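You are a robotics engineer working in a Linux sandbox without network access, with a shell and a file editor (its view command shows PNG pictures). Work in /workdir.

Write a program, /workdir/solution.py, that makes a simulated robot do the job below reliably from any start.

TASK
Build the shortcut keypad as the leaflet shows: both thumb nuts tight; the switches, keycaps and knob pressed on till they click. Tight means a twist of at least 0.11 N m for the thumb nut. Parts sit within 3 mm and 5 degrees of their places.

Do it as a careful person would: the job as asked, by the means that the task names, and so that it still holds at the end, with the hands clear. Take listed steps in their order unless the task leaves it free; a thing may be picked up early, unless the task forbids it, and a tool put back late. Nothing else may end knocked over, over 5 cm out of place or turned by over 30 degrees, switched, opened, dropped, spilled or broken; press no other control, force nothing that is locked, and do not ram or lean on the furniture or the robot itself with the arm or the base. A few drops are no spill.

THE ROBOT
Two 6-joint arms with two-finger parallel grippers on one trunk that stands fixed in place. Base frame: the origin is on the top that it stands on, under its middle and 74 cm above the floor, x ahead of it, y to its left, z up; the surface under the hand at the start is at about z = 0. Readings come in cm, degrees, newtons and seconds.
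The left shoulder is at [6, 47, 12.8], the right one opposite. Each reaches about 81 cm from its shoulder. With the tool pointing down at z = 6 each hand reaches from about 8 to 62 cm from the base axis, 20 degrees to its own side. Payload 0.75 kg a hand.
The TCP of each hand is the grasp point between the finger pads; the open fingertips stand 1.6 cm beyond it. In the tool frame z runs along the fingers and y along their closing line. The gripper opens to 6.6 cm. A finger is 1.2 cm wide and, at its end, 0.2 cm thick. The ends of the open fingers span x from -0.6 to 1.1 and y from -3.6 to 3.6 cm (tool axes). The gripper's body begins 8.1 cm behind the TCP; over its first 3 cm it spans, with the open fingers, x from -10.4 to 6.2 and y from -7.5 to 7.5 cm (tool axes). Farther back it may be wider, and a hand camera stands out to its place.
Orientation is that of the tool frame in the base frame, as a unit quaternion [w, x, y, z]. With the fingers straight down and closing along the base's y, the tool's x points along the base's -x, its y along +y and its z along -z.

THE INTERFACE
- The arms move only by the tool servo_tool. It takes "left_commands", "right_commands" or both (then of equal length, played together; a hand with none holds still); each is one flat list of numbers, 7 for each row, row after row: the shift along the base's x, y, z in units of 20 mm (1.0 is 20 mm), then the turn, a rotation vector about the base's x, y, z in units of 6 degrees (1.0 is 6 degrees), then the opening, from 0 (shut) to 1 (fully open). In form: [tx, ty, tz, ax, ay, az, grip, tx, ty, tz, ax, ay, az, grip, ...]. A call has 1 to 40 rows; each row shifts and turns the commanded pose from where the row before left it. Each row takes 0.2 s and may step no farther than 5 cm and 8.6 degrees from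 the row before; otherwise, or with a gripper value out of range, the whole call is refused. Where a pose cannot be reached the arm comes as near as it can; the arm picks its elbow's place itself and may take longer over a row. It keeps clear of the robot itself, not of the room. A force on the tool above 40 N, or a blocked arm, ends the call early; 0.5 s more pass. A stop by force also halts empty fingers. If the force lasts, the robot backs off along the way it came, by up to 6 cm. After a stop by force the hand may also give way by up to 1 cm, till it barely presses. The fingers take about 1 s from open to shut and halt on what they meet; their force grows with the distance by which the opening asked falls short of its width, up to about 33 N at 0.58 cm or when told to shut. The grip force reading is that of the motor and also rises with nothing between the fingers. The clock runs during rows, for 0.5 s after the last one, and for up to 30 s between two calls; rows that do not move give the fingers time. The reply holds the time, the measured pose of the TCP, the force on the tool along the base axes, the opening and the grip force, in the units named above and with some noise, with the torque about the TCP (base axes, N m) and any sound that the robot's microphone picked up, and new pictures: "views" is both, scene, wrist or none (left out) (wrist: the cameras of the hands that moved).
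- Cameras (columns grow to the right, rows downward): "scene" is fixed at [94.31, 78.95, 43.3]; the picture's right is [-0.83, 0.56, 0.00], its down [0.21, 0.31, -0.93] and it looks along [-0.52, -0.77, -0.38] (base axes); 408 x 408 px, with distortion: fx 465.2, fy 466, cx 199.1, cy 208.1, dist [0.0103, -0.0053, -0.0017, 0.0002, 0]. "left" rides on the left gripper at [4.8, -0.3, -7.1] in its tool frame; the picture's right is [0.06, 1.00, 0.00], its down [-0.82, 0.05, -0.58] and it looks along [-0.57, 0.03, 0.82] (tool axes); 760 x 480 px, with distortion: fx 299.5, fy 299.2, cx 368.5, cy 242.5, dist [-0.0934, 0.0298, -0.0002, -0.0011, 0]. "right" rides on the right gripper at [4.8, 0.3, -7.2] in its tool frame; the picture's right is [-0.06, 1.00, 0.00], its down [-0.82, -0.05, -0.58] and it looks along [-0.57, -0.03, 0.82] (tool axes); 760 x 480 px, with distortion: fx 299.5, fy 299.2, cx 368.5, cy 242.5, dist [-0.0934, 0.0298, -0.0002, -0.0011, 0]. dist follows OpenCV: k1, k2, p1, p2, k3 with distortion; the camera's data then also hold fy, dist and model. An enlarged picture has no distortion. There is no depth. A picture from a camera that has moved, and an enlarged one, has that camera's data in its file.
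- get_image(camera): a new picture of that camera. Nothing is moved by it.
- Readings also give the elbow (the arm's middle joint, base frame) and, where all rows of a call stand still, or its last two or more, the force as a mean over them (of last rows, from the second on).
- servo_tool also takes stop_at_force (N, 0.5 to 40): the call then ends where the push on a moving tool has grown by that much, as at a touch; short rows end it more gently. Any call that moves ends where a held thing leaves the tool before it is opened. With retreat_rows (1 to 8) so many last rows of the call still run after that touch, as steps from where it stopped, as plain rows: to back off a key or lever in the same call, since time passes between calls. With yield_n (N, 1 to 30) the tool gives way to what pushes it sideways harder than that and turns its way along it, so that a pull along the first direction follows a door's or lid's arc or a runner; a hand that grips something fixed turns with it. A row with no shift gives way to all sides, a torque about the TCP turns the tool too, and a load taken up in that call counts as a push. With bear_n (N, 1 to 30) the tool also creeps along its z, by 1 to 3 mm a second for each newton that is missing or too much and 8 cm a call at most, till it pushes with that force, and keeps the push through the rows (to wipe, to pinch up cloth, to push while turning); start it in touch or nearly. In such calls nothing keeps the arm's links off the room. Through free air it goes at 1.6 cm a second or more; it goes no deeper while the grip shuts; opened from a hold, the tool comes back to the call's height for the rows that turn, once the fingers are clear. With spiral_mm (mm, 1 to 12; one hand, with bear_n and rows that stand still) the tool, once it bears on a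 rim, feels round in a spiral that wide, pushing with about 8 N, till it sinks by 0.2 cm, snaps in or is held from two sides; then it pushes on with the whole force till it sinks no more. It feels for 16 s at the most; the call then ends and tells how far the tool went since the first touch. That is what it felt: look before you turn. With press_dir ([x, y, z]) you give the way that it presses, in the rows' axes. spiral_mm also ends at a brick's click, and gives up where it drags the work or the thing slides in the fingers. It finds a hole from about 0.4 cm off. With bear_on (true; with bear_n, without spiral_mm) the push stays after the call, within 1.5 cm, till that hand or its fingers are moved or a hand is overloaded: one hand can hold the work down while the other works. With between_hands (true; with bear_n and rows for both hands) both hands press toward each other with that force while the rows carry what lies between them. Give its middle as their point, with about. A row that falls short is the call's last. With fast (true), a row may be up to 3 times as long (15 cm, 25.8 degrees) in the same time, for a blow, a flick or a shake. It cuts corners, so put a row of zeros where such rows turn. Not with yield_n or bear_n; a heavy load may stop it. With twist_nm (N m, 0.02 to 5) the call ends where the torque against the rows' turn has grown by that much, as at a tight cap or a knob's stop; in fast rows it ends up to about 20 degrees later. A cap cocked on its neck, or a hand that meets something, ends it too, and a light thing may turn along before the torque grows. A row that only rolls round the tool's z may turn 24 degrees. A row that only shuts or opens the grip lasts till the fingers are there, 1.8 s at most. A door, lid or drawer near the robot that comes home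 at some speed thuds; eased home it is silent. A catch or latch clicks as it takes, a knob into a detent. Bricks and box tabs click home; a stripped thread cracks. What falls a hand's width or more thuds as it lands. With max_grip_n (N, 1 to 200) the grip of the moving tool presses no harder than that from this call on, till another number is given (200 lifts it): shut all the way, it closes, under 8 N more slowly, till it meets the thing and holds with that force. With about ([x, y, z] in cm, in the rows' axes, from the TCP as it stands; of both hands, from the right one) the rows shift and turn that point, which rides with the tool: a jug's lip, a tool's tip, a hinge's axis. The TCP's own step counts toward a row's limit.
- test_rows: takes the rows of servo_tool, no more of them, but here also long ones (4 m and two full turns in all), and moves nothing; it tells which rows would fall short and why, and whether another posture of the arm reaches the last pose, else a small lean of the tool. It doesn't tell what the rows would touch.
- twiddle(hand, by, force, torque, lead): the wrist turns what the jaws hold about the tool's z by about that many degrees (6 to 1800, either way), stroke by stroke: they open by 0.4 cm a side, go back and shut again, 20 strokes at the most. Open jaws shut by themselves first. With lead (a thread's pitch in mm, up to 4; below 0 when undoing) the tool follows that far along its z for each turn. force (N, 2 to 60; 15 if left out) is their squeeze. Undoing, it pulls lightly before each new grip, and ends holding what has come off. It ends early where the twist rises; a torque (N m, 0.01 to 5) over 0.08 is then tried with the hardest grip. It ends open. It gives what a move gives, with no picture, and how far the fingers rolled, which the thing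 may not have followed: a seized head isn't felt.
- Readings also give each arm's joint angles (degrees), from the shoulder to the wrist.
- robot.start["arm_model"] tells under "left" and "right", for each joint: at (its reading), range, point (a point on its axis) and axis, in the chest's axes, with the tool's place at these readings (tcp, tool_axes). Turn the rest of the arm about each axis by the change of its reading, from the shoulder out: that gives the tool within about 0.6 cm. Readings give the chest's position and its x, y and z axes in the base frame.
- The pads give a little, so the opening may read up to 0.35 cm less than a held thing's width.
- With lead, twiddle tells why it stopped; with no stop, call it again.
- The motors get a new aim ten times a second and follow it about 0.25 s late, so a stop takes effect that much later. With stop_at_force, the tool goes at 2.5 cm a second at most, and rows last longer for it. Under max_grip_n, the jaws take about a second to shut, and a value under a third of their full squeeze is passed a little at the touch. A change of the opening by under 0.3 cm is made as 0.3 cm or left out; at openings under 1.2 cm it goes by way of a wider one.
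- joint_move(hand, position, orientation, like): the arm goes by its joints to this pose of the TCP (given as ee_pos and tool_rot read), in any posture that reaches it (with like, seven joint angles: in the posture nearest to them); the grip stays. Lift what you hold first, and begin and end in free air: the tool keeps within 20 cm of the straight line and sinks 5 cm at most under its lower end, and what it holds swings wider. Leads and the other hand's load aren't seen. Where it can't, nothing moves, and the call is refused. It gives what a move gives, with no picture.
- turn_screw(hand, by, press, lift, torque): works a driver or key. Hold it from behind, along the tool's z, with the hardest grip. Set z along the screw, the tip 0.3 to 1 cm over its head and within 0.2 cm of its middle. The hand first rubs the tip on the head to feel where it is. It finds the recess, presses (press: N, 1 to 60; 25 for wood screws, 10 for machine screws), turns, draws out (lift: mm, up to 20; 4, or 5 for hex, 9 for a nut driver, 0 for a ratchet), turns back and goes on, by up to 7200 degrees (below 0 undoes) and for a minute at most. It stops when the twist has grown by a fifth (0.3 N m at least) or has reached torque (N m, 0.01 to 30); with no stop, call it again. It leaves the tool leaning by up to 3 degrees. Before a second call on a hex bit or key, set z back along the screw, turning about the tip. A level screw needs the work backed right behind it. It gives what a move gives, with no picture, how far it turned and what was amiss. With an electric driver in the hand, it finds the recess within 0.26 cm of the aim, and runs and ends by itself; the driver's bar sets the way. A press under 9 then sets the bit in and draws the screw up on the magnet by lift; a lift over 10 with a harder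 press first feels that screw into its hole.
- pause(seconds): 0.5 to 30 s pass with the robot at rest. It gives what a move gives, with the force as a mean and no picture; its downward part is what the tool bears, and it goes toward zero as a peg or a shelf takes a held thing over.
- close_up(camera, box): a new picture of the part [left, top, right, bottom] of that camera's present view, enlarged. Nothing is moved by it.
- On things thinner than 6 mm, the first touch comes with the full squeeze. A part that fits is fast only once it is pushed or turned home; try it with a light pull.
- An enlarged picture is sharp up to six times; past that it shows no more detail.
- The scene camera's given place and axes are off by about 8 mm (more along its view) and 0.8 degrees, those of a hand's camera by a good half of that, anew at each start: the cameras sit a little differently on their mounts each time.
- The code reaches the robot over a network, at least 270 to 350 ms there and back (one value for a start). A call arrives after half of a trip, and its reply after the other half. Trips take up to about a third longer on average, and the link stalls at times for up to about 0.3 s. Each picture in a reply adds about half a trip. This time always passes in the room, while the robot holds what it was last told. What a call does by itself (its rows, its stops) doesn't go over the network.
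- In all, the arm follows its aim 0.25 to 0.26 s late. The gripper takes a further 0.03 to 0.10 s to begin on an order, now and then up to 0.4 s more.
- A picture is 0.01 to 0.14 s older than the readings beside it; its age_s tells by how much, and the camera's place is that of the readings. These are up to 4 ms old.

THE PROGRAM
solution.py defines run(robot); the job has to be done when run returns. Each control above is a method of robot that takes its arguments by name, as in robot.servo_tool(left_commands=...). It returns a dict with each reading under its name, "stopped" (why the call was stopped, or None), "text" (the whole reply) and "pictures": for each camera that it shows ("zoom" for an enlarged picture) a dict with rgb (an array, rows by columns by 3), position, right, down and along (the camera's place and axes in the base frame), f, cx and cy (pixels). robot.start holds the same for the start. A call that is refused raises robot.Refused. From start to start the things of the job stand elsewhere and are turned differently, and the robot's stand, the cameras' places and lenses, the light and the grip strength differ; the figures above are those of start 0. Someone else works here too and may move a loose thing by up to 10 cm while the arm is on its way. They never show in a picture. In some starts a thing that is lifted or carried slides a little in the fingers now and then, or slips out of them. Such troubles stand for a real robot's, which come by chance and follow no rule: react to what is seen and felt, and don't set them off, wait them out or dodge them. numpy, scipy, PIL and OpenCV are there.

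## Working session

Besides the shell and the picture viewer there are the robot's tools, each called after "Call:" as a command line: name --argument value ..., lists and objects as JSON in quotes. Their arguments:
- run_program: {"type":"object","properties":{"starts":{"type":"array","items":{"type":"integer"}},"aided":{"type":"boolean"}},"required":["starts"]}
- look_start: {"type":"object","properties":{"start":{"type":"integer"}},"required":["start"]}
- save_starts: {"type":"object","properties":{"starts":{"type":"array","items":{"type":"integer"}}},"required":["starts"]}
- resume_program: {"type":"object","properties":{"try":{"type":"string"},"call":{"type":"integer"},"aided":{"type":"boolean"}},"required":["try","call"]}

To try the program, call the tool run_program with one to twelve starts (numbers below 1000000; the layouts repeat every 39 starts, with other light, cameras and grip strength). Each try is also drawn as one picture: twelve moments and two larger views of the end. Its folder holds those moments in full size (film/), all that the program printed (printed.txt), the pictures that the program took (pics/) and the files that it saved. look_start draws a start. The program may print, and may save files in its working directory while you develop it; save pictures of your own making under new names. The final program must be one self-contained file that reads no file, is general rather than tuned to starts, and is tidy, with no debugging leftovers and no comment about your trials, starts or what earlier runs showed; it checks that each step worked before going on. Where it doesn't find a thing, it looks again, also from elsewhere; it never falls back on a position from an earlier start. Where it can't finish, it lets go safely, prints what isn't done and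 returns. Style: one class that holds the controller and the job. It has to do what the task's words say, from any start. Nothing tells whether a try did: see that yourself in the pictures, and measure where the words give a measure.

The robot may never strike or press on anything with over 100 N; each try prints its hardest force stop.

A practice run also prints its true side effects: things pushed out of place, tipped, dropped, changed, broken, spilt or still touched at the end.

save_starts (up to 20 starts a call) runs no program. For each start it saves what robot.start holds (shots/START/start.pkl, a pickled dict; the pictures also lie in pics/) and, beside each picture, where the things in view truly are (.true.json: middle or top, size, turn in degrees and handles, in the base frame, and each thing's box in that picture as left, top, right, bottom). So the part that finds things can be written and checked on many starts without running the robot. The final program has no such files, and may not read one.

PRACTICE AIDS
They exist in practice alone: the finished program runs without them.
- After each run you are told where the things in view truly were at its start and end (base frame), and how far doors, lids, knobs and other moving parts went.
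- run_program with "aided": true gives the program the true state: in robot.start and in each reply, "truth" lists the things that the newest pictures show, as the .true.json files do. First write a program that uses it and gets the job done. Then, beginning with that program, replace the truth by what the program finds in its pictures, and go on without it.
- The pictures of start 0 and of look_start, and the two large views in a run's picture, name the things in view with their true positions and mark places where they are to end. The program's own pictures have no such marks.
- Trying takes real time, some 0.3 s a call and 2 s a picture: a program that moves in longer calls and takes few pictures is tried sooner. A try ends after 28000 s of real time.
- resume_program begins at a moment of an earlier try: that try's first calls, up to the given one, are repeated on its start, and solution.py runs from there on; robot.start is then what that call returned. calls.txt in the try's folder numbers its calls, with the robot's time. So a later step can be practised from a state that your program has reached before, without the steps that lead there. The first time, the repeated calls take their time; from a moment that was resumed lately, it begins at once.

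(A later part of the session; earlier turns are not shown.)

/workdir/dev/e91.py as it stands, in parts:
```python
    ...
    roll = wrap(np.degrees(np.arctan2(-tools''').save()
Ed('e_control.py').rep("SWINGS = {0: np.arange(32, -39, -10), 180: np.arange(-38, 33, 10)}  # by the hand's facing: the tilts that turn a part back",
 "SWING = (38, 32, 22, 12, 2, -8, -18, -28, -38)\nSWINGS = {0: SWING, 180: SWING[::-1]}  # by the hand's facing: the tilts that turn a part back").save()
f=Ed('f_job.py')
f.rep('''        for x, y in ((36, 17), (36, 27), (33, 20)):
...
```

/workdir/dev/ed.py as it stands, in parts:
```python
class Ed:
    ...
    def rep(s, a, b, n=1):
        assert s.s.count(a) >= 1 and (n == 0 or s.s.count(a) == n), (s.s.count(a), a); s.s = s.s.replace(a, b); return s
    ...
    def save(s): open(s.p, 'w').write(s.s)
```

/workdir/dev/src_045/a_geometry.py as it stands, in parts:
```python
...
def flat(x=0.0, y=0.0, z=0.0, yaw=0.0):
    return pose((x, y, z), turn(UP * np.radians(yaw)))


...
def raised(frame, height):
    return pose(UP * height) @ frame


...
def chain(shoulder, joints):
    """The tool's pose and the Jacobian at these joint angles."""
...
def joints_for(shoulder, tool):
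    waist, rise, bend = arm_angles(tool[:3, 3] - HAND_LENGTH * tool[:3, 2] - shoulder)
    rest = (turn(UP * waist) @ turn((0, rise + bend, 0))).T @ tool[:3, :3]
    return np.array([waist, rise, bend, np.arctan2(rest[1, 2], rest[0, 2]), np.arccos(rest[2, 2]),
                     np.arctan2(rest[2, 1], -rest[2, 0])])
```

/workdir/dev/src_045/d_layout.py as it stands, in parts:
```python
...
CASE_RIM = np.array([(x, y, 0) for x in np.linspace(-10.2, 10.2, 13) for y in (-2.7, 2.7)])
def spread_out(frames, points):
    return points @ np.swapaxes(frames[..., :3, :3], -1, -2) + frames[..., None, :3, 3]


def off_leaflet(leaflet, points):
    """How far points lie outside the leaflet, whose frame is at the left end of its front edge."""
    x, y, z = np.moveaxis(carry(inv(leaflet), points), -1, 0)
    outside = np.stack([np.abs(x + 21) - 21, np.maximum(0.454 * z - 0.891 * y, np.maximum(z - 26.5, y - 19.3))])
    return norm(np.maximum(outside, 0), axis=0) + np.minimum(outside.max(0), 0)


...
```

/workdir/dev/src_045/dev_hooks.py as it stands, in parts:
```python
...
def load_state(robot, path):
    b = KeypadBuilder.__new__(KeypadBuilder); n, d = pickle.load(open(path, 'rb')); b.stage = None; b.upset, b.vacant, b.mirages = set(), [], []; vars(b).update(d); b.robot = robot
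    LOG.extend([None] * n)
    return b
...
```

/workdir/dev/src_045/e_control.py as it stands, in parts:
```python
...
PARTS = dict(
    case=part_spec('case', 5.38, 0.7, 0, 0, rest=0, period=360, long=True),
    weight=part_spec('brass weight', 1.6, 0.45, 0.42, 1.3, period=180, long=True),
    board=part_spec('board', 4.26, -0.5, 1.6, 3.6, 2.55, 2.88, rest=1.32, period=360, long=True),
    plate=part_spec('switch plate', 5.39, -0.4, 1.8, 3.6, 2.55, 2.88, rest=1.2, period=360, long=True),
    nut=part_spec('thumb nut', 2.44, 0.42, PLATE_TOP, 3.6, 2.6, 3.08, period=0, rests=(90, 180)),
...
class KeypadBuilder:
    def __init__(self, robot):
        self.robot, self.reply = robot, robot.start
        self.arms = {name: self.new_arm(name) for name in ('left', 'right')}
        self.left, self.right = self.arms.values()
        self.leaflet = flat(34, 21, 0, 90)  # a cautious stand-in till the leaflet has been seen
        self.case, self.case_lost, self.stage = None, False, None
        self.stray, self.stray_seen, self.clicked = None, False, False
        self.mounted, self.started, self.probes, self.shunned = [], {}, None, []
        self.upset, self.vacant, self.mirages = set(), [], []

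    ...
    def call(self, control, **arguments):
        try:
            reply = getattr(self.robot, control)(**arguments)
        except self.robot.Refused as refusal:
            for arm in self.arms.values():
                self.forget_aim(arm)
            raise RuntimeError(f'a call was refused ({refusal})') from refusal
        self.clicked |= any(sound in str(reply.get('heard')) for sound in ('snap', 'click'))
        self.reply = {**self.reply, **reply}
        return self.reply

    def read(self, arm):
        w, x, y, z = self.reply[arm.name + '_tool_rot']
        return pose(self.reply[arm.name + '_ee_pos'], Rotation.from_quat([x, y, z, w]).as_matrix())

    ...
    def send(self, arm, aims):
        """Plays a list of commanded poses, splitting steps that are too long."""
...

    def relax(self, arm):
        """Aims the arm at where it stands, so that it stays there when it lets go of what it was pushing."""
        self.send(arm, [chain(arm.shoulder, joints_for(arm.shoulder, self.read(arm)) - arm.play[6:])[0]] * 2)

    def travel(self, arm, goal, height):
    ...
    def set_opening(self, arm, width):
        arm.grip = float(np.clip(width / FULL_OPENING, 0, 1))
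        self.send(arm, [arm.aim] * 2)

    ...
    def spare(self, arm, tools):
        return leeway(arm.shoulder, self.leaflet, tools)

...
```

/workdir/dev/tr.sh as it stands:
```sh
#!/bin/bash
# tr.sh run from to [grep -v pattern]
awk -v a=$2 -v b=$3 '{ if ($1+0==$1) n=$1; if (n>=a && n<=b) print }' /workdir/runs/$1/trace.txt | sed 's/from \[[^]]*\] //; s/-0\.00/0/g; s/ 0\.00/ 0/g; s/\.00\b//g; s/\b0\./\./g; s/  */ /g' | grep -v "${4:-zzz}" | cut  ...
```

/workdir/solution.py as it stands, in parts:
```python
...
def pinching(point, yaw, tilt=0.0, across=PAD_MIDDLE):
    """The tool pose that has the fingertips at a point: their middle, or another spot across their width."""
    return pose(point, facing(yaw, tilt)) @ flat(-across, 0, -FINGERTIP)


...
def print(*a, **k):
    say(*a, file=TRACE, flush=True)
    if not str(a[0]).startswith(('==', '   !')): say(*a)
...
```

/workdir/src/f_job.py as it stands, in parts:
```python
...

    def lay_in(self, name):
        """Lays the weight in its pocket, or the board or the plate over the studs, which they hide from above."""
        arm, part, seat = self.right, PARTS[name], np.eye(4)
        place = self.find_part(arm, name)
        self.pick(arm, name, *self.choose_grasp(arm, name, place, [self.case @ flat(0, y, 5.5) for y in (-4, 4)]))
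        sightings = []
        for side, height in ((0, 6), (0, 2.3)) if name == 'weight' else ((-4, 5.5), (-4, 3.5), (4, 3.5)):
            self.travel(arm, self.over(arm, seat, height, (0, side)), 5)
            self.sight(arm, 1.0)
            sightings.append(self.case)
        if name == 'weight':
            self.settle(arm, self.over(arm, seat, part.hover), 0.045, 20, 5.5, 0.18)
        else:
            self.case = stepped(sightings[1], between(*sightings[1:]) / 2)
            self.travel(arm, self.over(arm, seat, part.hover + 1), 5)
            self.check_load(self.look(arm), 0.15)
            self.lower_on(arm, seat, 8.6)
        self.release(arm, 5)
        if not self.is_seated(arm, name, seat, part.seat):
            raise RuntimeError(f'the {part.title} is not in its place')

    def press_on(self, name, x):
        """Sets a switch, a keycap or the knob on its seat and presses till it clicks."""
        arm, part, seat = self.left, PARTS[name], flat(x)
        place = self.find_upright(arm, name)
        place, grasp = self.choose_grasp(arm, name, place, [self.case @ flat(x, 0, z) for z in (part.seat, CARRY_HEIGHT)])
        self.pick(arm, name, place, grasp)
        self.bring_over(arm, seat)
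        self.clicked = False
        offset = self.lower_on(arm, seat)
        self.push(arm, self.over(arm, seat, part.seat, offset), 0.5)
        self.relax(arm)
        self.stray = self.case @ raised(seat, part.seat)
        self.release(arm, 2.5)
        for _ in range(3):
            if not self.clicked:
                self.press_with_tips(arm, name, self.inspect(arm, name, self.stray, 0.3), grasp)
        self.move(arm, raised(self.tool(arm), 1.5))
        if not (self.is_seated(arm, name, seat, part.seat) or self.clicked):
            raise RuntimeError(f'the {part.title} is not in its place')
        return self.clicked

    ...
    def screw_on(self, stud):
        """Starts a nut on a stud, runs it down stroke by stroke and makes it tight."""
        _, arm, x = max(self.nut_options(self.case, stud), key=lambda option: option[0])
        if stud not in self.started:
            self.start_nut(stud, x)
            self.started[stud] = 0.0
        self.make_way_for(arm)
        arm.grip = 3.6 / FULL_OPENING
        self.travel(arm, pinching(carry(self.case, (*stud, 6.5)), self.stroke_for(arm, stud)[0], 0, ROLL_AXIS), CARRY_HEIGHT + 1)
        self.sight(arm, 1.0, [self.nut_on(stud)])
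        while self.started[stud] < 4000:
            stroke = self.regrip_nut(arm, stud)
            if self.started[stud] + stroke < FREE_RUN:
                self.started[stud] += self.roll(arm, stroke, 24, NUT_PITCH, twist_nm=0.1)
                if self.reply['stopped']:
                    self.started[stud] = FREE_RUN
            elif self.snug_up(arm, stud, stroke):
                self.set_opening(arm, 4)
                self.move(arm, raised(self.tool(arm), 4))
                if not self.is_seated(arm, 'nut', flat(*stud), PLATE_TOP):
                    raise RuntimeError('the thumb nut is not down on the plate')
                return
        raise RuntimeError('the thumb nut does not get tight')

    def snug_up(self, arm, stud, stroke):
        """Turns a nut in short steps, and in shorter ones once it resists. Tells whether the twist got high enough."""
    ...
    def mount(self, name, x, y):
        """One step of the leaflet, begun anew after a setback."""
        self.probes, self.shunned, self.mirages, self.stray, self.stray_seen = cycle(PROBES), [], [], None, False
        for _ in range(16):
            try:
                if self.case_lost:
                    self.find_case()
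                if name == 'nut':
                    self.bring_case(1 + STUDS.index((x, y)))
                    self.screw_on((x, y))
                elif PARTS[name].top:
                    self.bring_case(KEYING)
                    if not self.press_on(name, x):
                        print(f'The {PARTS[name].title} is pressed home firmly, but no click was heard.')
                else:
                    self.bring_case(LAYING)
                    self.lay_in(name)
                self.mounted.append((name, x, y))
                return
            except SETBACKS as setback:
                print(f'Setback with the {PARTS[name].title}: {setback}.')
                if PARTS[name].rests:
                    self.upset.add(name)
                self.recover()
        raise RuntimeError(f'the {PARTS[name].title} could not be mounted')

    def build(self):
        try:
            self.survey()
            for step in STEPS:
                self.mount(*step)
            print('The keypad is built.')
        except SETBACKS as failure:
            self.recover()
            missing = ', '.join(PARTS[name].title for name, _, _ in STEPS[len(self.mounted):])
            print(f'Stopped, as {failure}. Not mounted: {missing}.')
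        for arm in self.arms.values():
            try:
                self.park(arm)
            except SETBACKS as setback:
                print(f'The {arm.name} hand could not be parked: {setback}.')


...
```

```bash
cd /workdir; W=170 dev/tr.sh 045_start145 84 112 'level \[\|choose_grasp' | head -70; echo; for d in runs/045_*; do echo $d $(awk '/lay_in (board|plate)/{f=1} /lower_on/{f=0} f && /> mv r/ && /load z/ {print $(NF-3)"@"$NF}' $d/trace.txt | tr '\n' ' '); done
```

```text
 84 198.6 . fit case [40.14 5.80 -.02 -.21 .12 76.71] share .99 n 340 
 84 198.6 . fit board [40.10 5.80 1.66 .24 .21 76.71] share .96 n 199 
 84 198.6 is_seated right board [0 0 0 0 0 0] 1.60 -> True
== state 84 before plate 2 t 198.6
 84 198.6 bring_case 0
 84 198.6 lay_in plate
 84 198.6 find_part right plate
 85 204.2 > mv r [49.12 -16.80 16.39 20 0 -90] err [-.14 .09 .25 .13 .14 .04] F [-3.5, -1.7, -3.7] sp 5.4
 86 204.2 . fit tray [49.12 -19.10 .02 -.50 -.05 81.46] share .96 n 167 
 86 204.2 . fit plate [42.82 -18.01 1.20 .01 .43 81.46] share 1 n 201 
 86 204.2 . fit plate [43.56 -13.24 1.29 .12 .11 81.45] share .52 n 104 
 86 204.2 . fit plate [44.86 -4.32 1.27 -.26 .13 81.78] share .39 n 56 
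 86 204.2 . fit plate [42.12 -22.73 1.25 .12 .18 81.37] share .48 n 91 
 86 204.2 . fit plate [44.31 -8.20 1.27 -.12 .15 81.59] share .47 n 82 
 86 204.2 . fit plate [39.94 -14.29 1.23 -.01 .07 81.56] share .32 n 53 
 86 204.2 spot_part view plate [49.10 -18.96 1.20] 22 -> [42.82 -18.01 1.20 0 0 81.46]
 86 204.2 pick right plate [42.82 -18.01 1.20 0 0 81.46] [-.98 0 .91 0 -25 180]
 87 211.2 > mv r [42.67 -18.97 7.11 24.72 -3.71 -98.54] err [.05 .04 .10 -.03 -.30 .07] F [.1, .5, -2.3] sp 12.6
 88 211.2 . fit plate [42.86 -17.91 1.18 .33 .13 81.24] share .99 n 293 
 88 211.2 . fit plate [42.87 -17.95 1.20 .01 .04 81.24] share .99 n 293 
 89 214.2 > mv r [42.72 -18.91 4.11 24.71 -3.81 -98.76] err [-.08 .01 .06 -.09 .02 .06] F [-2.7, .1, -3.2] sp 10.8
 90 214.2 . fit plate [42.92 -17.92 1.22 -.01 -.06 81.19] share 1 n 318 
 90 214.2 . fit plate [42.92 -17.92 1.20 0 -.04 81.19] share 1 n 318 
 91 216.8 > st r [42.77 -18.89 3.51 24.71 -3.83 -98.81] True (1.3 -.2 1.3 -.2) F [.7, 1.4, -1.8] sp 10.5
 92 218.9 > mv r [42.77 -18.89 2.11 24.71 -3.83 -98.81] err [.01 .03 .05 .32 -.14 -.17] F [1.6, -.4, 3.8] sp 9.7
 92 218.9 > st r [42.77 -18.89 2.11 24.71 -3.83 -98.81] True F [1.6, -.4, 3.8] sp 9.7
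 93 220.9 clasp plate 5.3 F [-1.3, 1.0, 4.0]
 94 223.5 > mv r [42.77 -18.89 6.61 24.71 -3.83 -98.81] err [.04 .05 .52 .30 -.66 -.04] F [-2.3, -.2, -2.1] sp 12.4 load z 6.22
 95 223.5 . held plate True share .97 n 279 moved [.08 .01 .02 -.15 -.07 .32] at [42.97 -17.83 6.24 .18 -.79 81.29] 
 96 227.8 > mv r [43.82 3.91 6.39 24.44 -5.70 -103.47] err [-.06 -.05 -.46 -.43 .25 .13] F [-7.7, -8.9, -3.5] sp 2.3 load z 5.03
 97 227.8 . held plate True share .92 n 266 moved [-.01 -.01 .01 .29 -.09 -.02] at [43.98 4.83 5.04 -.28 .51 76.82] 
 97 227.8 . fit case+board [39.87 5.60 -.37 .36 .42 76.61] share .92 n 161 
 98 231.5 > mv r [43.57 3.66 4.38 24.28 -5.97 -103.48] err [-.02 .03 -.35 .03 -.07 -.13] F [7.4, 8.7, .7] sp 3.1 load z 3.16
 99 231.5 . held plate True share .92 n 264 moved [0 0 0 .11 .02 .02] at [43.79 4.67 3.16 .04 .04 76.50] 
 99 231.5 . fit case+board [39.63 5.31 -.16 .52 .14 76.17] share .76 n 145 
 100 237.9 > mv r [35.52 5.25 4.38 24.23 -6.27 -103.92] err [.24 -.03 .41 .51 -.36 -.08] F [4.3, 6.1, .9] sp .4 load z 3.92
 101 237.9 . held plate True share .90 n 262 moved [-.03 -.01 .01 -.05 5.43 .13] at [36.01 6.18 3.93 -4.77 .89 76.20] 
 101 237.9 . fit case+board [40.10 5.85 .81 .45 -1.29 76.65] share .76 n 116 
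 102 243.5 > mv r [39.57 4.52 5.38 29.53 -7.47 -103.83] err [-.18 -.11 -.47 -.47 .48 .12] F [-5.4, -5.6, -2.6] sp 2.9 load z 4.12
 103 243.5 . held plate True share .85 n 248 moved [0 .01 0 -.19 .20 .01] at [39.64 5.43 4.12 -.71 .35 76.54] 
 103 243.5 lower_on right [0 0 0 0 0 0] 8.60
 107 252.1 > st r [39.57 4.52 4.38 29.76 -7.35 -103.89] True (.1 -.8 -.7 -.1) (-.1 1.0 .7 .0) (.1 .7 .3 -.0) (.6 .3 .9 .1) F [.0, 3.5, -1.6] sp 3.0
 108 254.3 > mv r [39.57 4.52 3.33 29.76 -7.35 -103.89] err [.15 .15 .43 .54 -.64 .16] F [3.3, 2.9, 8.8] sp 3.0 load z 2.99
 109 256.2 > mv r [39.57 4.52 4.98 29.76 -7.35 -103.89] err [-.01 -.06 -.27 -.06 -.02 -.03] F [-2.3, -3.1, -1.7] sp 3.0 load z 3.93
 110 256.2 . held plate True share .85 n 248 moved [-.01 0 0 .04 1.85 -.02] at [39.81 5.47 3.93 -1.85 .46 76.36] 

runs/045_start131 11.8@6.07 5.3@5.20 5.8@3.32 2.0@3.70 4.6@4.67 15.7@5.71 5.2@5.31 5.6@3.41 2.2@3.53 4.7@4.53
runs/045_start136 11.6@5.88 2.8@5.03 3.0@3.56 6.9@3.59 5.0@4.51 17.5@5.85 11.6@5.25 2.7@5.33 3.3@3.72 6.7@3.64 5.4@4.51
runs/045_start138 16.4@5.78 5.7@5.22 6.1@3.62 6.4@3.52 6.9@4.52 16.9@5.54 5.5@5.29 5.9@3.14 6.4@3.69 6.9@4.47
runs/045_start139 9.1@5.91 3.8@5.47 3.1@3.43 1.7@3.40 5.1@4.72 15.5@5.96 4.0@5.08 3.1@3.56 1.7@3.59 5.0@4.44
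runs/045_start142 7.5@6.15 2.4@5.73 2.8@3.08 1.7@3.55 4.8@4.64 9.6@6.14 4.8@5.17 5.3@3.39 1.2@3.60 7.2@4.57
runs/045_start143 9.5@5.74 3.3@5.44 2.9@3.55 1.9@3.70 5.5@4.42 15.7@5.74 3.3@5.23 2.8@3.50 1.9@3.58 5.2@4.56
runs/045_start144 11.1@5.88 4.1@5.37 3.9@3.22 0.4@3.76 4.7@4.34 14.9@5.93 4.1@5.04 4.0@3.37 0.6@3.77 4.6@4.44
runs/045_start145 11.3@5.86 2.1@5.37 2.6@3.13 1.0@3.73 2.9@4.68 12.4@6.22 2.3@5.03 3.1@3.16 0.4@3.92 2.9@4.12 12.3@5.70 2.6@5.26 2.4@3.30 1.5@3.38 3.0@4.55
runs/045_start146 14.0@6.34 3.5@5.07 3.7@3.41 2.1@3.75 5.2@4.71 12.6@6.33 3.2@4.85 3.6@3.59 2.3@3.62 5.3@4.58
runs/045_start147 11.4@6.08 2.8@5.03 2.7@3.57 2.0@3.63 2.0@4.54 18.0@5.67 2.9@5.09 2.8@3.53 2.0@3.56 2.1@4.56
runs/045_start148 12.1@6.03 3.7@5.34 3.0@3.50 2.3@3.56 5.3@4.52 14.6@5.95 3.7@5.30 3.0@3.33 2.6@3.45 5.3@4.55
runs/045_start149 13.4@5.64 3.2@5.04 3.7@3.45 1.7@3.77 5.9@4.60 14.6@5.60 3.2@5.00 3.7@3.41 1.9@3.67 5.7@4.46
```

```bash
cd /workdir/dev
python3 - <<'E'
from ed import Ed
e=Ed('e_control.py')
e.rep("self.stray, self.stray_seen, self.clicked = None, False, False","self.stray, self.stray_seen, self.clicks = None, False, 0")
e.rep("""        self.clicked |= any(sound in str(reply.get('heard')) for sound in ('snap', 'click'))
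""","""        heard = str(reply.get('heard'))
        self.clicks += heard.count('snap') + heard.count('click') - heard.count('pop')  # a pop is a part coming loose again
""")
e.rep('''    def read(self, arm):''','''    @property
    def clicked(self):
        return self.clicks > 0

    def read(self, arm):''')
e.rep('''    def relax(self, arm):
        """Aims the arm at where it stands, so that it stays there when it lets go of what it was pushing."""
        self.send(arm, [chain(arm.shoulder, joints_for(arm.shoulder, self.read(arm)) - arm.play[6:])[0]] * 2)
''','''    def relax(self, arm, depth=0.0):
        """Aims the arm at where it stands, or a little lower, so that it stays there when it lets go of what it was pushing."""
        joints = joints_for(arm.shoulder, raised(self.read(arm), -depth))
        self.send(arm, [chain(arm.shoulder, joints - arm.play[6:])[0]] * 2)
''')
e.save()
e=Ed('f_job.py')
e.rep("        self.clicked = False\n","        self.clicks = 0\n")
e.rep("""        self.relax(arm)
        self.stray = self.case @ raised(seat, part.seat)
""","""        self.relax(arm, 0.3 * self.clicked)
        self.stray = self.case @ raised(seat, part.seat)
""")
e.rep('''    def lay_in(self, name):''','''    def room_beside_case(self, arm, height):
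        """What a hand and its long part have to spare when they are held to either side of the case at a height."""
        places = np.array([self.case @ flat(0, side, height) for side in (-4, 4)])
        return min(*self.spare(arm, places @ inv(arm.load.at)), off_leaflet(self.leaflet, spread_out(places, CASE_RIM)).min())

    def lay_in(self, name):''')
e.rep("""        sightings = []
        for side, height in ((0, 6), (0, 2.3)) if name == 'weight' else ((-4, 5.5), (-4, 3.5), (4, 3.5)):
""","""        sightings, low = [], max((3.5, 4.3, 5.1), key=lambda height: min(self.room_beside_case(arm, height), 1))
        for side, height in ((0, 6), (0, 2.3)) if name == 'weight' else ((-4, 5.5), (-4, low), (4, low)):
""")
e.save()
E
cd ..; diff -r dev/src_045 src | grep -v "^Only"; head -5 runs/045_start145/calls.txt | cut -c1-200; sed -n 676,680p runs/045_start145/calls.txt | cut -c1-250
```

```text
diff -r dev/src_045/e_control.py src/e_control.py
90c90
<         self.stray, self.stray_seen, self.clicked = None, False, False
---
>         self.stray, self.stray_seen, self.clicks = None, False, 0
114c114,115
<         self.clicked |= any(sound in str(reply.get('heard')) for sound in ('snap', 'click'))
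---
>         heard = str(reply.get('heard'))
>         self.clicks += heard.count('snap') + heard.count('click') - heard.count('pop')  # a pop is a part coming loose again
117a119,122
>     @property
>     def clicked(self):
>         return self.clicks > 0
> 
206,208c211,214
<     def relax(self, arm):
<         """Aims the arm at where it stands, so that it stays there when it lets go of what it was pushing."""
<         self.send(arm, [chain(arm.shoulder, joints_for(arm.shoulder, self.read(arm)) - arm.play[6:])[0]] * 2)
---
>     def relax(self, arm, depth=0.0):
>         """Aims the arm at where it stands, or a little lower, so that it stays there when it lets go of what it was pushing."""
>         joints = joints_for(arm.shoulder, raised(self.read(arm), -depth))
>         self.send(arm, [chain(arm.shoulder, joints - arm.play[6:])[0]] * 2)
diff -r dev/src_045/f_job.py src/f_job.py
568a569,573
>     def room_beside_case(self, arm, height):
>         """What a hand and its long part have to spare when they are held to either side of the case at a height."""
>         places = np.array([self.case @ flat(0, side, height) for side in (-4, 4)])
>         return min(*self.spare(arm, places @ inv(arm.load.at)), off_leaflet(self.leaflet, spread_out(places, CASE_RIM)).min())
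> 
574,575c579,580
<         sightings = []
<         for side, height in ((0, 6), (0, 2.3)) if name == 'weight' else ((-4, 5.5), (-4, 3.5), (4, 3.5)):
---
>         sightings, low = [], max((3.5, 4.3, 5.1), key=lambda height: min(self.room_beside_case(arm, height), 1))
>         for side, height in ((0, 6), (0, 2.3)) if name == 'weight' else ((-4, 5.5), (-4, low), (4, low)):
597c602
<         self.clicked = False
---
>         self.clicks = 0
600c605
<         self.relax(arm)
---
>         self.relax(arm, 0.3 * self.clicked)
1 5.1 s servo_tool
2 9.8 s servo_tool
3 10.1 s get_image
4 14.6 s servo_tool
5 14.9 s get_image
676 1295.0 s servo_tool
677 1296.9 s servo_tool
678 1298.2 s servo_tool
679 1299.5 s servo_tool
680 1301.8 s servo_tool
```

```bash
cd /workdir; cat src/b_shapes.py src/c_vision.py
```

```text
# ---------------------------------------------------------------- shapes: lists of convex solids and flat marks

def oblong(length, width, z, x=0.0, y=0.0):
    return np.array([(x + a * length / 2, y + b * width / 2, z) for a, b in ((1, 1), (-1, 1), (-1, -1), (1, -1))])


def circle(diameter, z, x=0.0, y=0.0, sides=24):
    angle = (np.arange(sides) + 0.5) * 2 * np.pi / sides
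    return np.c_[x + diameter / 2 * np.cos(angle), y + diameter / 2 * np.sin(angle), np.full(sides, float(z))]


def rounded(length, width, radius, z):
    corner = circle(2 * radius, z, sides=16)
    return corner + np.sign(corner) * (length / 2 - radius, width / 2 - radius, 0)


def solid(paint, *rings, creases=False, hollow=False, silent=False, rough=0.0):
    """The hull of some rings, from which the true surface departs by rough.

    Each edge holds its ends, its two faces' normals and a point on its inner side.
    """
    points = np.vstack(rings)
    hull = ConvexHull(points)
    normals = hull.equations[:, :3]
    edges = [(*points[np.delete(corners, k)], normals[i], normals[j], points.mean(0))
             for i, (corners, neighbours) in enumerate(zip(hull.simplices, hull.neighbors))
             for k, j in enumerate(neighbours) if i < j and normals[i] @ normals[j] < 0.9999]
    return Record(paint=paint, planes=np.unique(hull.equations.round(5), axis=0), points=points, creases=creases,
                  hollow=hollow, rough=rough, edges=np.array(edges)[:0 if silent else None])


def block(paint, xs, ys, zs, **options):
    return solid(paint, [(x, y, z) for x in xs for y in ys for z in zs], **options)


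def mark(paint, ring, hole=False, creases=False):
    middle = ring.mean(0)
    edges = [(a, b, UP, UP * creases, a + b - middle if hole else middle) for a, b in zip(ring, np.roll(ring, -1, 0))]
    return Record(paint=paint, planes=None, points=ring, creases=creases, rough=0.0, edges=np.array(edges))


STUDS = ((8.6, 0.5), (-8.6, 0.5))
KEYS = dict(red=-5.4, yellow=-3.0, green=-0.6, blue=1.8)
KEY_PITCH, DIAL = 2.4, 5.08
STUD_TOP, PLATE_TOP, TRAY_FLOOR = 3.2, 2.3, 0.45


def case_shape():
    pieces = [block('purple', (-10.18, 10.18), (-2.685, 2.685), (0.2, 0.45))]
    for x, y in STUDS:
        end = np.sign(x)
        pieces += [block('purple', (end * 9.81, end * 10.18), (-2.685, 2.685), (0.2, 1.8), creases=True),
                   block('purple', (end * 5.56, end * 5.87), (-1.15, 1.15), (0.45, 1), creases=True),
                   solid('purple', circle(1.4, 0.45, x, y, 12), circle(1.4, 1.6, x, y, 12)),
                   solid('grey', *(circle(d, z, x, y, 12) for d, z in ((0.62, 1.6), (0.62, 2.98), (0.38, STUD_TOP))))]
        for side in (-1, 1):
            pieces += [block('purple', (end * 1.61, end * 9.81), (side * 2.315, side * 2.685), (0.2, 1.8), creases=True),
                       block('purple', (end * 3.61, end * 5.56), (side * 0.84, side * 1.15), (0.45, 1), creases=True)]
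    return pieces


def board_shape():
    return [block('lacquer', (-9.58, 9.58), (-2.13, 2.13), (0, 0.16)),
            *(mark('lacquer', circle(0.69, 0.16, x, y, 12), hole=True) for x, y in STUDS),
            *(mark('lacquer', circle(0.3, 0.16, x, 0, 8), hole=True) for x in KEYS.values()),
            solid('grey', oblong(1.2, 1.2, 0.16, DIAL), oblong(1.2, 1.2, 0.9, DIAL), silent=True),
            solid('grey', circle(0.6, 0.9, DIAL, 0, 12), circle(0.6, 1.78, DIAL, 0, 12), silent=True)]


def plate_shape():
    return [block('white', (-10.2, 10.2), (-2.695, 2.695), (0, 0.5), silent=True), mark('white', oblong(20.4, 5.39, 0.5)),
            *(mark('white', oblong(1.425, 1.425, 0.5, x), hole=True) for x in (*KEYS.values(), DIAL)),
            *(mark('white', circle(0.68, 0.5, x, y, 12), hole=True) for x, y in STUDS)]


def finger_shape(side):
    """One finger about its inner face: the blade that shows as an outline, and the knuckle that only hides things."""
    blade = np.vstack([oblong(1.0, 0.175, 1.6, 0.333, 0.08), oblong(4.96, 2.61, -5.4, -0.29, 2.025)])
    knuckle = [(x, y, z) for x in (-3, 2.3) for y, z in ((1.3, -1.2), (4, -2), (5, -7), (1.3, -7))]
    return [solid('dark', blade * (1, side, 1)), solid('dark', np.multiply(knuckle, (1, side, 1)), silent=True)]


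FINGERS = {side: finger_shape(side) for side in (-1, 1)}
SHAPES = dict(
    case=case_shape(), board=board_shape(), plate=plate_shape(),
    weight=[solid('brass', oblong(11, 1.6, 0), oblong(11, 1.6, 0.94), oblong(10.88, 1.48, 1.0))],
    tray=[solid('grey', rounded(23.4, 21.4, 1.27, 0), rounded(24, 22, 1.27, 1.16), hollow=True)],
    leaflet=[solid('grey', oblong(42, 19.3, 0, -21, 9.65), oblong(42, 0.2, 26.5, -21, 13.6))],
    nut=[solid('dark', circle(2.43, 0.4), circle(2.43, 1.4), rough=0.07)],
    knob=[solid('orange', circle(2.4, 0), circle(2.4, 1.6), circle(2.2, 1.7), rough=0.05)],
    switch=[solid('dark', oblong(1.35, 1.35, 0), oblong(1.35, 1.35, 0.5)),
            solid('dark', oblong(1.558, 1.558, 0.5), oblong(1.558, 1.558, 0.834), oblong(1.243, 1.243, 1.105), creases=True),
            mark('red', oblong(0.72, 0.72, 1.13)), block('red', (-0.2, 0.2), (-0.2, 0.2), (1.1, 1.5), silent=True)],
    **{colour: [solid(colour, oblong(1.766, 1.766, 0), oblong(1.766, 1.766, 0.79), oblong(1.446, 1.446, 1.172), creases=True)]
       for colour in KEYS})
FALLEN_SHAPES = dict(SHAPES, switch=[solid('dark', oblong(1.1, 1.1, 0), oblong(1.39, 1.39, 0.15), oblong(1.39, 1.39, 0.5), creases=True),
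                                     *SHAPES['switch'][1:]])  # the bevel of its foot shows only when it has fallen


def hiding(shape):
    """A shape that covers what lies behind it but has no outline of its own to be fitted."""
    return [Record(**{**vars(piece), 'edges': piece.edges[:0]}) for piece in shape]


def tipped(shape, angle):
    """A shape turned over about y, with its frame again in the middle under it."""
    rotation = turn((0, np.radians(angle), 0))
    points = corners(shape) @ rotation.T
    shift = -np.array([points[:, 0].min() + points[:, 0].max(), 0, 2 * points[:, 2].min()]) / 2
    return [Record(**{**vars(piece), 'points': piece.points @ rotation.T + shift,
                      'planes': None if piece.planes is None else piece.planes @ inv(pose(shift, rotation)),
                      'edges': piece.edges @ rotation.T + np.outer((1, 1, 0, 0, 1), shift)}) for piece in shape]


def corners(shape):
    return np.vstack([piece.points for piece in shape])


def jaws(tool, opening):
    return [(shape, tool @ flat(0, side * opening / 2)) for side, shape in FINGERS.items()]


# ---------------------------------------------------------------- pictures

HUES = dict(purple=(268, 30, 0.37), lacquer=(140, 35, 0.37), red=(0, 17, 0.5), yellow=(47, 14, 0.7), blue=(200, 25, 0.4),
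            orange=(26, 12, 0.75), brass=(40, 22, 0.75))


def view_of(picture):
    rgb = cv2.GaussianBlur(picture['rgb'].astype(np.float32) / 255, (0, 0), 0.7)
    lens = np.array([[picture['f'], 0, picture['cx']], [0, picture.get('fy', picture['f']), picture['cy']], [0, 0, 1]])
    axes = Rotation.from_matrix(np.transpose([picture['right'], picture['down'], picture['along']])).as_matrix()
    return Record(rgb=rgb, hsv=cv2.cvtColor(rgb, cv2.COLOR_RGB2HSV), lens=lens, size=np.array(rgb.shape[1::-1]), maps={}, blockers=[],
                  dist=np.array(picture.get('dist', np.zeros(5)), float), pose=pose(picture['position'], axes))


def likeness(paint, hsv):
    """Grows by about one from the surroundings to a surface of this paint."""
    hue, saturation, value = np.moveaxis(hsv, -1, 0)
    if paint in HUES:
        middle, span, vivid = HUES[paint]
        return (np.clip(2.5 - 1.5 * np.abs(wrap(hue - middle)) / span, 0, 1)
                * np.clip((saturation - 0.22) / (vivid - 0.22), 0, 1) * np.clip(value / 0.06 - 1, 0, 1))
    if paint == 'green':  # its shaded sides look nearly grey, but still greener than what lies round them
        red, green, blue = np.moveaxis(cv2.cvtColor(hsv, cv2.COLOR_HSV2RGB) + 0.03, -1, 0)
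        return np.clip(0.3 + 2.5 * np.log(green / np.maximum(red, blue)), 0, 1)
    if paint == 'dark':
        return -1.4 * np.log(value + 0.03)
    if paint == 'grey':
        return np.clip((0.36 - saturation) / 0.15, 0, 1) * np.clip(value / 0.1 - 1, 0, 1)
    return 2 * np.log(value * (1 - saturation) + 0.05)


def paint_map(view, paint):
    if paint not in view.maps:
        view.maps[paint] = likeness(paint, view.hsv).astype(np.float32)
    return view.maps[paint]


def project(view, points):
    """Pixels of points given in the camera's frame."""
    x, y = (points[:, :2] / np.maximum(points[:, 2:], 0.3)).T
    k1, k2, p1, p2, k3 = view.dist
    r = np.minimum(x * x + y * y, 4)
    scale = 1 + r * (k1 + r * (k2 + r * k3))
    bent = np.c_[x * scale + 2 * p1 * x * y + p2 * (r + 2 * x * x), y * scale + p1 * (r + 2 * y * y) + 2 * p2 * x * y]
    return bent * np.diag(view.lens)[:2] + view.lens[:2, 2]


def rays(view, pixels):
    pixels = np.asarray(pixels, float).reshape(-1, 1, 2)
    plain = cv2.undistortPointsIter(pixels, view.lens, view.dist, None, None, (cv2.TERM_CRITERIA_COUNT, 12, 0))[:, 0]
    return np.c_[plain, np.ones(len(plain))]


def in_frame(view, pixels, border=4):
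    return (pixels > border).all(-1) & (pixels < view.size - 1 - border).all(-1)


def lookup(image, pixels):
    pixels = pixels.astype(np.float32)
    return cv2.remap(image, pixels[..., 0], pixels[..., 1], cv2.INTER_LINEAR, borderMode=cv2.BORDER_REPLICATE)


def first_hits(directions, bodies):
    """Depth, body number and paint of the first solid that each ray from the camera meets."""
    depth, owner = np.full(len(directions), np.inf), np.full(len(directions), -1)
    paint = np.full(len(directions), '', 'U8')
    for index, (shape, place) in enumerate(bodies):
        local, eye = directions @ place[:3, :3], inv(place)[:3, 3]
        for piece in shape:
            if piece.planes is not None:
                slope = piece.planes[:, :3] @ local.T + 1e-12
                reach = -(piece.planes[:, :3] @ eye + piece.planes[:, 3])[:, None] / slope
                enter, leave = np.where(slope < 0, reach, 0).max(0), np.where(slope > 0, reach, np.inf).min(0)
                surface = leave if piece.hollow else enter
                hit = (enter < leave) & (surface < depth)
                depth[hit], owner[hit], paint[hit] = surface[hit], index, piece.paint
    return depth, owner, paint


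def outline(view, bodies, others, spacing=5.0):
    """Points along the visible edges of some bodies, with their pixels and outward normals in the picture."""
    parts = []
    for index, (shape, place) in enumerate(bodies):
        eye = inv(place)[:3, 3]
        for piece in shape:
            start, end, first, second, inner = piece.edges.transpose(1, 0, 2)
            front = [((eye - start) * normal).sum(1) > 0 for normal in (first, second)]
            crease = front[0] & front[1] & piece.creases & ((first * second).sum(1) < 0.95)
            use = (front[0] != front[1]) | crease
            start, end, inner = (carry(place, points[use]) for points in (start, end, inner))
            count = np.clip(norm(project(view, start) - project(view, end), axis=1) / spacing, 1, 80).astype(int)
            k = np.repeat(np.arange(len(start)), count)
            share = (np.arange(len(k)) - np.repeat(np.cumsum(count) - count, count) + 0.5) / count[k]
            parts.append((start[k] + share[:, None] * (end - start)[k], (end - start)[k], inner[k], crease[use][k],
                          *(np.full(len(k), value) for value in (index, piece.planes is None, piece.paint, piece.rough))))
    columns = [np.concatenate(column) for column in zip(*parts)]
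    shown = (columns[0][:, 2] > 1) & in_frame(view, project(view, columns[0]))
    if not shown.any():
        return None
    point, along, inner, crease, owner, marked, paint, rough = (column[shown] for column in columns)
    at = project(view, point)
    tangent = project(view, point + 1e-3 * along) - at
    normal = tangent[:, ::-1] * (1, -1) / (norm(tangent, axis=1, keepdims=True) + 1e-12)
    normal *= np.sign(((at - project(view, point + 1e-3 * (inner - point))) * normal).sum(1))[:, None]
    hits = first_hits(rays(view, np.vstack([at - 2.5 * normal, at, at + 3 * normal])), [*bodies, *others])
    depth, whose, seen = (hit.reshape(3, -1) for hit in hits)
    free = depth > point[:, 2] - 0.05
    keep = free[1] & (whose[0] == owner) & (free[2] | (whose[2] == owner))
    keep &= crease | marked | ((seen[0] == paint) & (seen[2] != paint))
    if not (keep & ~crease).any():
        return None
    return Record(point=point[keep], at=at[keep], normal=normal[keep], paint=paint[keep], crease=crease[keep],
                  slop=(rough * view.lens[0, 0] / point[:, 2])[keep])


def painted(view, samples, pixels):
    found = np.zeros(pixels.shape[:-1], np.float32)
    for paint in set(samples.paint):
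        rows = samples.paint == paint
        found[rows] = lookup(paint_map(view, paint), pixels[rows])
    return found


def best_shift(view, samples, reach):
    """The shift of a whole outline that best puts its paints inside it and other colours outside."""
    grid = np.arange(-20, 21) * reach / 20
    shifts = np.stack(np.meshgrid(grid, grid), -1).reshape(-1, 2)
    at, gap = samples.at[:, None] + shifts, (2 + reach / 12) * samples.normal[:, None]
    score = np.clip(painted(view, samples, at - gap) - painted(view, samples, at + gap), -1, 1)[~samples.crease].mean(0)
    score = cv2.GaussianBlur(score.reshape(41, 41), (0, 0), 1).ravel()
    return shifts[np.argmax(score - 0.04 * (shifts ** 2).sum(1) / reach ** 2)]


def edge_offsets(view, samples, reach):
    """For each outline point: how far along its normal the picture shows a fitting edge, and how clearly."""
    steps = np.arange(-reach - 2.5, reach + 2.51, 0.5)
    at = samples.at[:, None] + steps[:, None] * samples.normal[:, None]
    aside = 1.5 * samples.normal[:, None, ::-1] * (1, -1)
    rgb = sum(lookup(view.rgb, at + k * aside) for k in (-1, 0, 1)) / 3
    like = painted(view, samples, at)
    slope = norm(rgb[:, 6:-2] - rgb[:, 2:-6], axis=2)
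    middle = slope[:, 1:-1]
    drop = np.where(samples.crease[:, None], 0.5 * (reach < 5), np.minimum(like[:, :-10] - like[:, 10:], 1))
    peaks = (middle >= slope[:, :-2]) & (middle > slope[:, 2:])
    score = np.sqrt(middle) * drop * peaks * (1 - 0.5 * (steps[5:-5] / reach) ** 2)
    best, rows = score.argmax(1), np.arange(len(score))
    before, peak, after = (slope[rows, best + k] for k in range(3))
    offset = steps[5 + best] + 0.25 * np.clip((before - after) / (before - 2 * peak + after - 1e-9), -1, 1)
    return offset, np.clip(score[rows, best] / 0.2, 0, 1) * (score[rows, best] > 0.04)


def fit(view, group, guess, spread, others=(), search=0, reaches=(12, 8, 5, 3, 2.5, 2), prior=None):
    """Lays a rigid group of (shape, place) onto the picture's edges; all poses are in the camera's frame.

    spread tells how far the prior may be off, in cm and degrees along the group's axes. The result's share is the
    part of the outline that the picture confirms.
    """
    prior = guess if prior is None else prior
    stiffness = np.diag(1 / np.r_[spread[:3], np.radians(spread[3:])] ** 2)
    place = guess
    for reach in (0,) * bool(search) + tuple(reaches):
        samples = outline(view, [(shape, place @ at) for shape, at in group], others)
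        if samples is None:
            return Record(pose=guess, share=0.0, count=0, samples=None)
        if reach:
            offset, trust = edge_offsets(view, samples, reach + round(np.median(samples.slop)))
        else:
            offset, trust = samples.normal @ best_shift(view, samples, search), np.ones(len(samples.at))
        goal, local = samples.at + offset[:, None] * samples.normal, carry(inv(place), samples.point)
        scale, softening = (max(reach / 3, 0.6) + samples.slop, 2 if reach < 5 else 1) if reach else (4, 0)

        def miss(frame):
            return ((project(view, carry(frame, local)) - goal) * samples.normal).sum(1)

        for _ in range(4):
            errors = miss(place)
            slopes = np.transpose([(miss(stepped(place, change)) - errors) / 1e-4 for change in np.eye(6) * 1e-4])
            weight = trust / (1 + (errors / scale) ** 2) ** softening / (2 * scale) ** 2
            curvature = slopes.T * weight @ slopes + stiffness
            pull = slopes.T @ (weight * errors) + stiffness @ between(prior, place)
            place = stepped(place, -np.linalg.solve(curvature, pull))
    samples.good = (trust > 0) & (np.abs(miss(place)) < 1.2 + samples.slop)
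    return Record(pose=place, share=samples.good[~samples.crease].mean(), count=int(samples.good.sum()), samples=samples,
                  doubt=np.sqrt(np.diag(inv(curvature))))


def clear_of_fingers(view):
    """A picture that is 1 wherever the camera sees past its own fingers."""
    if 'clear' not in view.maps:
        clear = np.ones(view.size[::-1], np.float32)
        for shape, place in view.blockers:
            for piece in shape:
                points = carry(place, np.linspace(piece.points[:, None], piece.points, 8).reshape(-1, 3))
                pixels = project(view, points[(norm(points[:, :2], axis=1) < 2 * points[:, 2])])
                if len(pixels):
                    cv2.fillConvexPoly(clear, cv2.convexHull(pixels.astype(np.int32)), 0)
        view.maps['clear'] = clear
    return view.maps['clear']


def scan(view, group, middle, radius, yaws, step):
    """Slides a group's outline over a level patch of the room. Gives the few places that suit it best."""
    to_camera, rows = inv(view.pose), []
    grid = np.stack(np.meshgrid(*[np.arange(-7, 8) * step] * 2, [0]), -1).reshape(-1, 3)
    count = np.ceil(radius / step / 15 - 0.5)
    for tile in product(*[np.arange(-count, count + 1) * 15 * step] * 2, [0]):
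        for yaw in yaws:
            centre = np.add(middle, tile)
            samples = outline(view, [(shape, to_camera @ flat(*centre, yaw) @ at) for shape, at in group], [], 4)
            if samples is None:
                continue
            use = np.flatnonzero(~samples.crease)
            use = use[::len(use) // 70 + 1]
            probes, normal = Record(paint=samples.paint[use]), samples.normal[use, None]
            points = samples.point[use, None] + grid @ to_camera[:3, :3].T
            at = project(view, points.reshape(-1, 3)).reshape(len(use), -1, 2)
            gap = normal * (1.5 + np.abs(((at - samples.at[use, None]) * normal).sum(2)).max(1) / 18)[:, None, None]
            seen = lookup(clear_of_fingers(view), at + gap) * lookup(clear_of_fingers(view), at - gap) * in_frame(view, at)
            contrast = np.clip(painted(view, probes, at - gap) - painted(view, probes, at + gap), -1, 1)
            score = (contrast * seen).sum(0) / np.maximum(seen.sum(0), max(0.7 * len(use), 20))
            rows.append(np.c_[score, centre + grid, np.full(len(grid), yaw)])
    rows, spots = np.vstack([np.zeros((0, 5)), *rows]), []
    rows = rows[(rows[:, 0] > 0.12) & (norm(rows[:, 1:4] - middle, axis=1) < radius)]
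    while len(rows) and len(spots) < 7:
        best = rows[rows[:, 0].argmax()]
        spots.append(flat(*best[1:]))
        rows = rows[norm(rows[:, 1:3] - best[1:3], axis=1) > 6 * step]
    return spots
```

```bash
cd /workdir/dev; python3 - <<'E'
from ed import Ed
e=Ed('e_control.py')
e.rep("""        self.clicks += heard.count('snap') + heard.count('click') - heard.count('pop')  # a pop is a part coming loose again
""","""        self.clicks += heard.count('snap') + heard.count('click') - heard.count('pop')
        if 'pop' in heard:
            print('A part was heard to come loose again.')
""")
e.rep("self.upset, self.vacant, self.mirages = set(), [], []","self.upset, self.vacant, self.mirages, self.silent = set(), [], [], []")
e.save()
e=Ed('f_job.py')
e.rep("""                    if not self.press_on(name, x):
                        print(f'The {PARTS[name].title} is pressed home firmly, but no click was heard.')
""","""                    if not self.press_on(name, x):
                        self.silent.append(PARTS[name].title)
""")
e.rep("""            print('The keypad is built.')
""","""            print(f"All is mounted, but no click came from: {', '.join(self.silent)}." if self.silent else 'The keypad is built.')
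""")
e.rep('''        """Sets a switch, a keycap or the knob on its seat and presses till it clicks."""''',
      '''        """Sets a switch, a keycap or the knob on its seat and presses till it clicks. Tells whether it did."""''')
e.rep("""            elif self.snug_up(arm, stud, stroke):
                self.set_opening(arm, 4)
""","""            elif self.snug_up(arm, stud, stroke):
                twist = self.twist(arm)
                self.set_opening(arm, 4)
""")
e.rep("""                    raise RuntimeError('the thumb nut is not down on the plate')
                return
""","""                    raise RuntimeError('the thumb nut is not down on the plate')
                print(f'A thumb nut is tight, with a twist of {twist:.2f} N m as read.')
                return
""")
e.save()
E
cd ..; sed -i 's/b.upset, b.vacant, b.mirages = set(), \[\], \[\]; vars/b.upset, b.vacant, b.mirages, b.silent, b.clicks = set(), [], [], [], 0; d.pop("clicked", 0); vars/' src/dev_hooks.py
dev/mk.sh final; cat > dev/t72.py <<'E'
import sys,pickle,glob,copy,numpy as np
sys.path.insert(0,'/workdir'); import solution as S
from types import SimpleNamespace as R
def load(p):
    b=S.KeypadBuilder.__new__(S.KeypadBuilder); n,d=pickle.load(open(p,'rb')); d.pop('clicked',0); vars(b).update(d); b.clicks=0; b.silent=[]; return b
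for d in sorted(glob.glob('/workdir/runs/045_*')):
    st=sorted(glob.glob(d+'/state*.pkl'),key=lambda p:int(p.split('state')[-1][:-4]))
    b=load(st[2]); arm=b.right
    out=[]
    for tilt in (15,25):
        arm.load=R(name='plate',at=np.linalg.inv(S.pinching(S.UP*-.4,180,tilt)))
        out.append([round(b.room_beside_case(arm,h),1) for h in (3.5,4.3,5.1)])
    print(d[-8:],np.array(out).tolist())
b=load(st[8]); sent=[]
class Stub:
    Refused=Exception; heard=None
    def servo_tool(s,**k): sent.append(np.reshape(k['left_commands'],(-1,7)).sum(0)); return dict(stopped=None,**({'heard':s.heard} if s.heard else {}))
b.robot=Stub()
for h,dep in ((None,0),('snap',.3*True),('pop',0.3*False),('snap, snap',0)):
    b.robot.heard=h; b.relax(b.left,dep); print(h,b.clicks,b.clicked,sent[-1].round(3))
E
python3 dev/t72.py; awk 'length>140' solution.py | wc -l; awk '{ if (length>m) m=length } END {print m}' solution.py; grep -n "open(\|pickle\|imwrite\|truth\|TODO\|start [0-9]" solution.py; python3 - <<'E'
import ast,re
src=open('/workdir/solution.py').read(); t=ast.parse(src)
names=set()
for n in ast.walk(t):
    if isinstance(n,(ast.FunctionDef,ast.ClassDef)): names.add(n.name)
    if isinstance(n,ast.Name) and isinstance(n.ctx,ast.Store): names.add(n.id)
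    if isinstance(n,ast.alias): names.add(n.asname or n.name)
    if isinstance(n,ast.arg): names.add(n.arg)
print([n for n in names if len(re.findall(r'\b'+re.escape(n)+r'\b',src))<2])
E
```

```text
1703 ../solution.py
start131 [[2.2, 2.8, 3.3], [2.2, 2.8, 3.3]]
start136 [[0.2, 0.0, -0.1], [3.0, 2.9, 2.7]]
start138 [[6.0, 5.9, 5.7], [7.7, 8.1, 8.3]]
start139 [[0.3, 0.4, 0.6], [1.4, 1.8, 2.2]]
start142 [[1.1, 1.5, 1.8], [1.1, 1.5, 1.8]]
start143 [[2.0, 2.6, 3.1], [2.0, 2.5, 3.1]]
start144 [[0.7, 0.9, 1.0], [0.6, 1.0, 1.4]]
start145 [[-0.7, -0.8, -1.0], [0.1, 0.5, 0.9]]
start146 [[0.6, 0.4, 0.3], [2.2, 2.8, 3.3]]
start147 [[2.1, 2.4, 2.8], [2.1, 2.7, 3.2]]
start148 [[0.7, 1.0, 1.2], [2.5, 3.1, 3.5]]
start149 [[0.4, 0.3, 0.1], [1.5, 1.9, 2.3]]
None 0 False [-0.022 -0.001  0.019 -0.024  0.001 -0.013  0.836]
snap 1 True [ 0.003 -0.003 -0.15   0.    -0.     0.     0.836]
A part was heard to come loose again.
pop 0 False [-0.003  0.003  0.15  -0.     0.    -0.     0.836]
snap, snap 2 True [0.    0.    0.    0.    0.    0.    0.836]
0
138
['run', '__init__']
```

```bash
cd /workdir; rm -rf dev/src_046; cp -r src dev/src_046; cp solution.py dev/final_046.py
```

```text
(no output)
```

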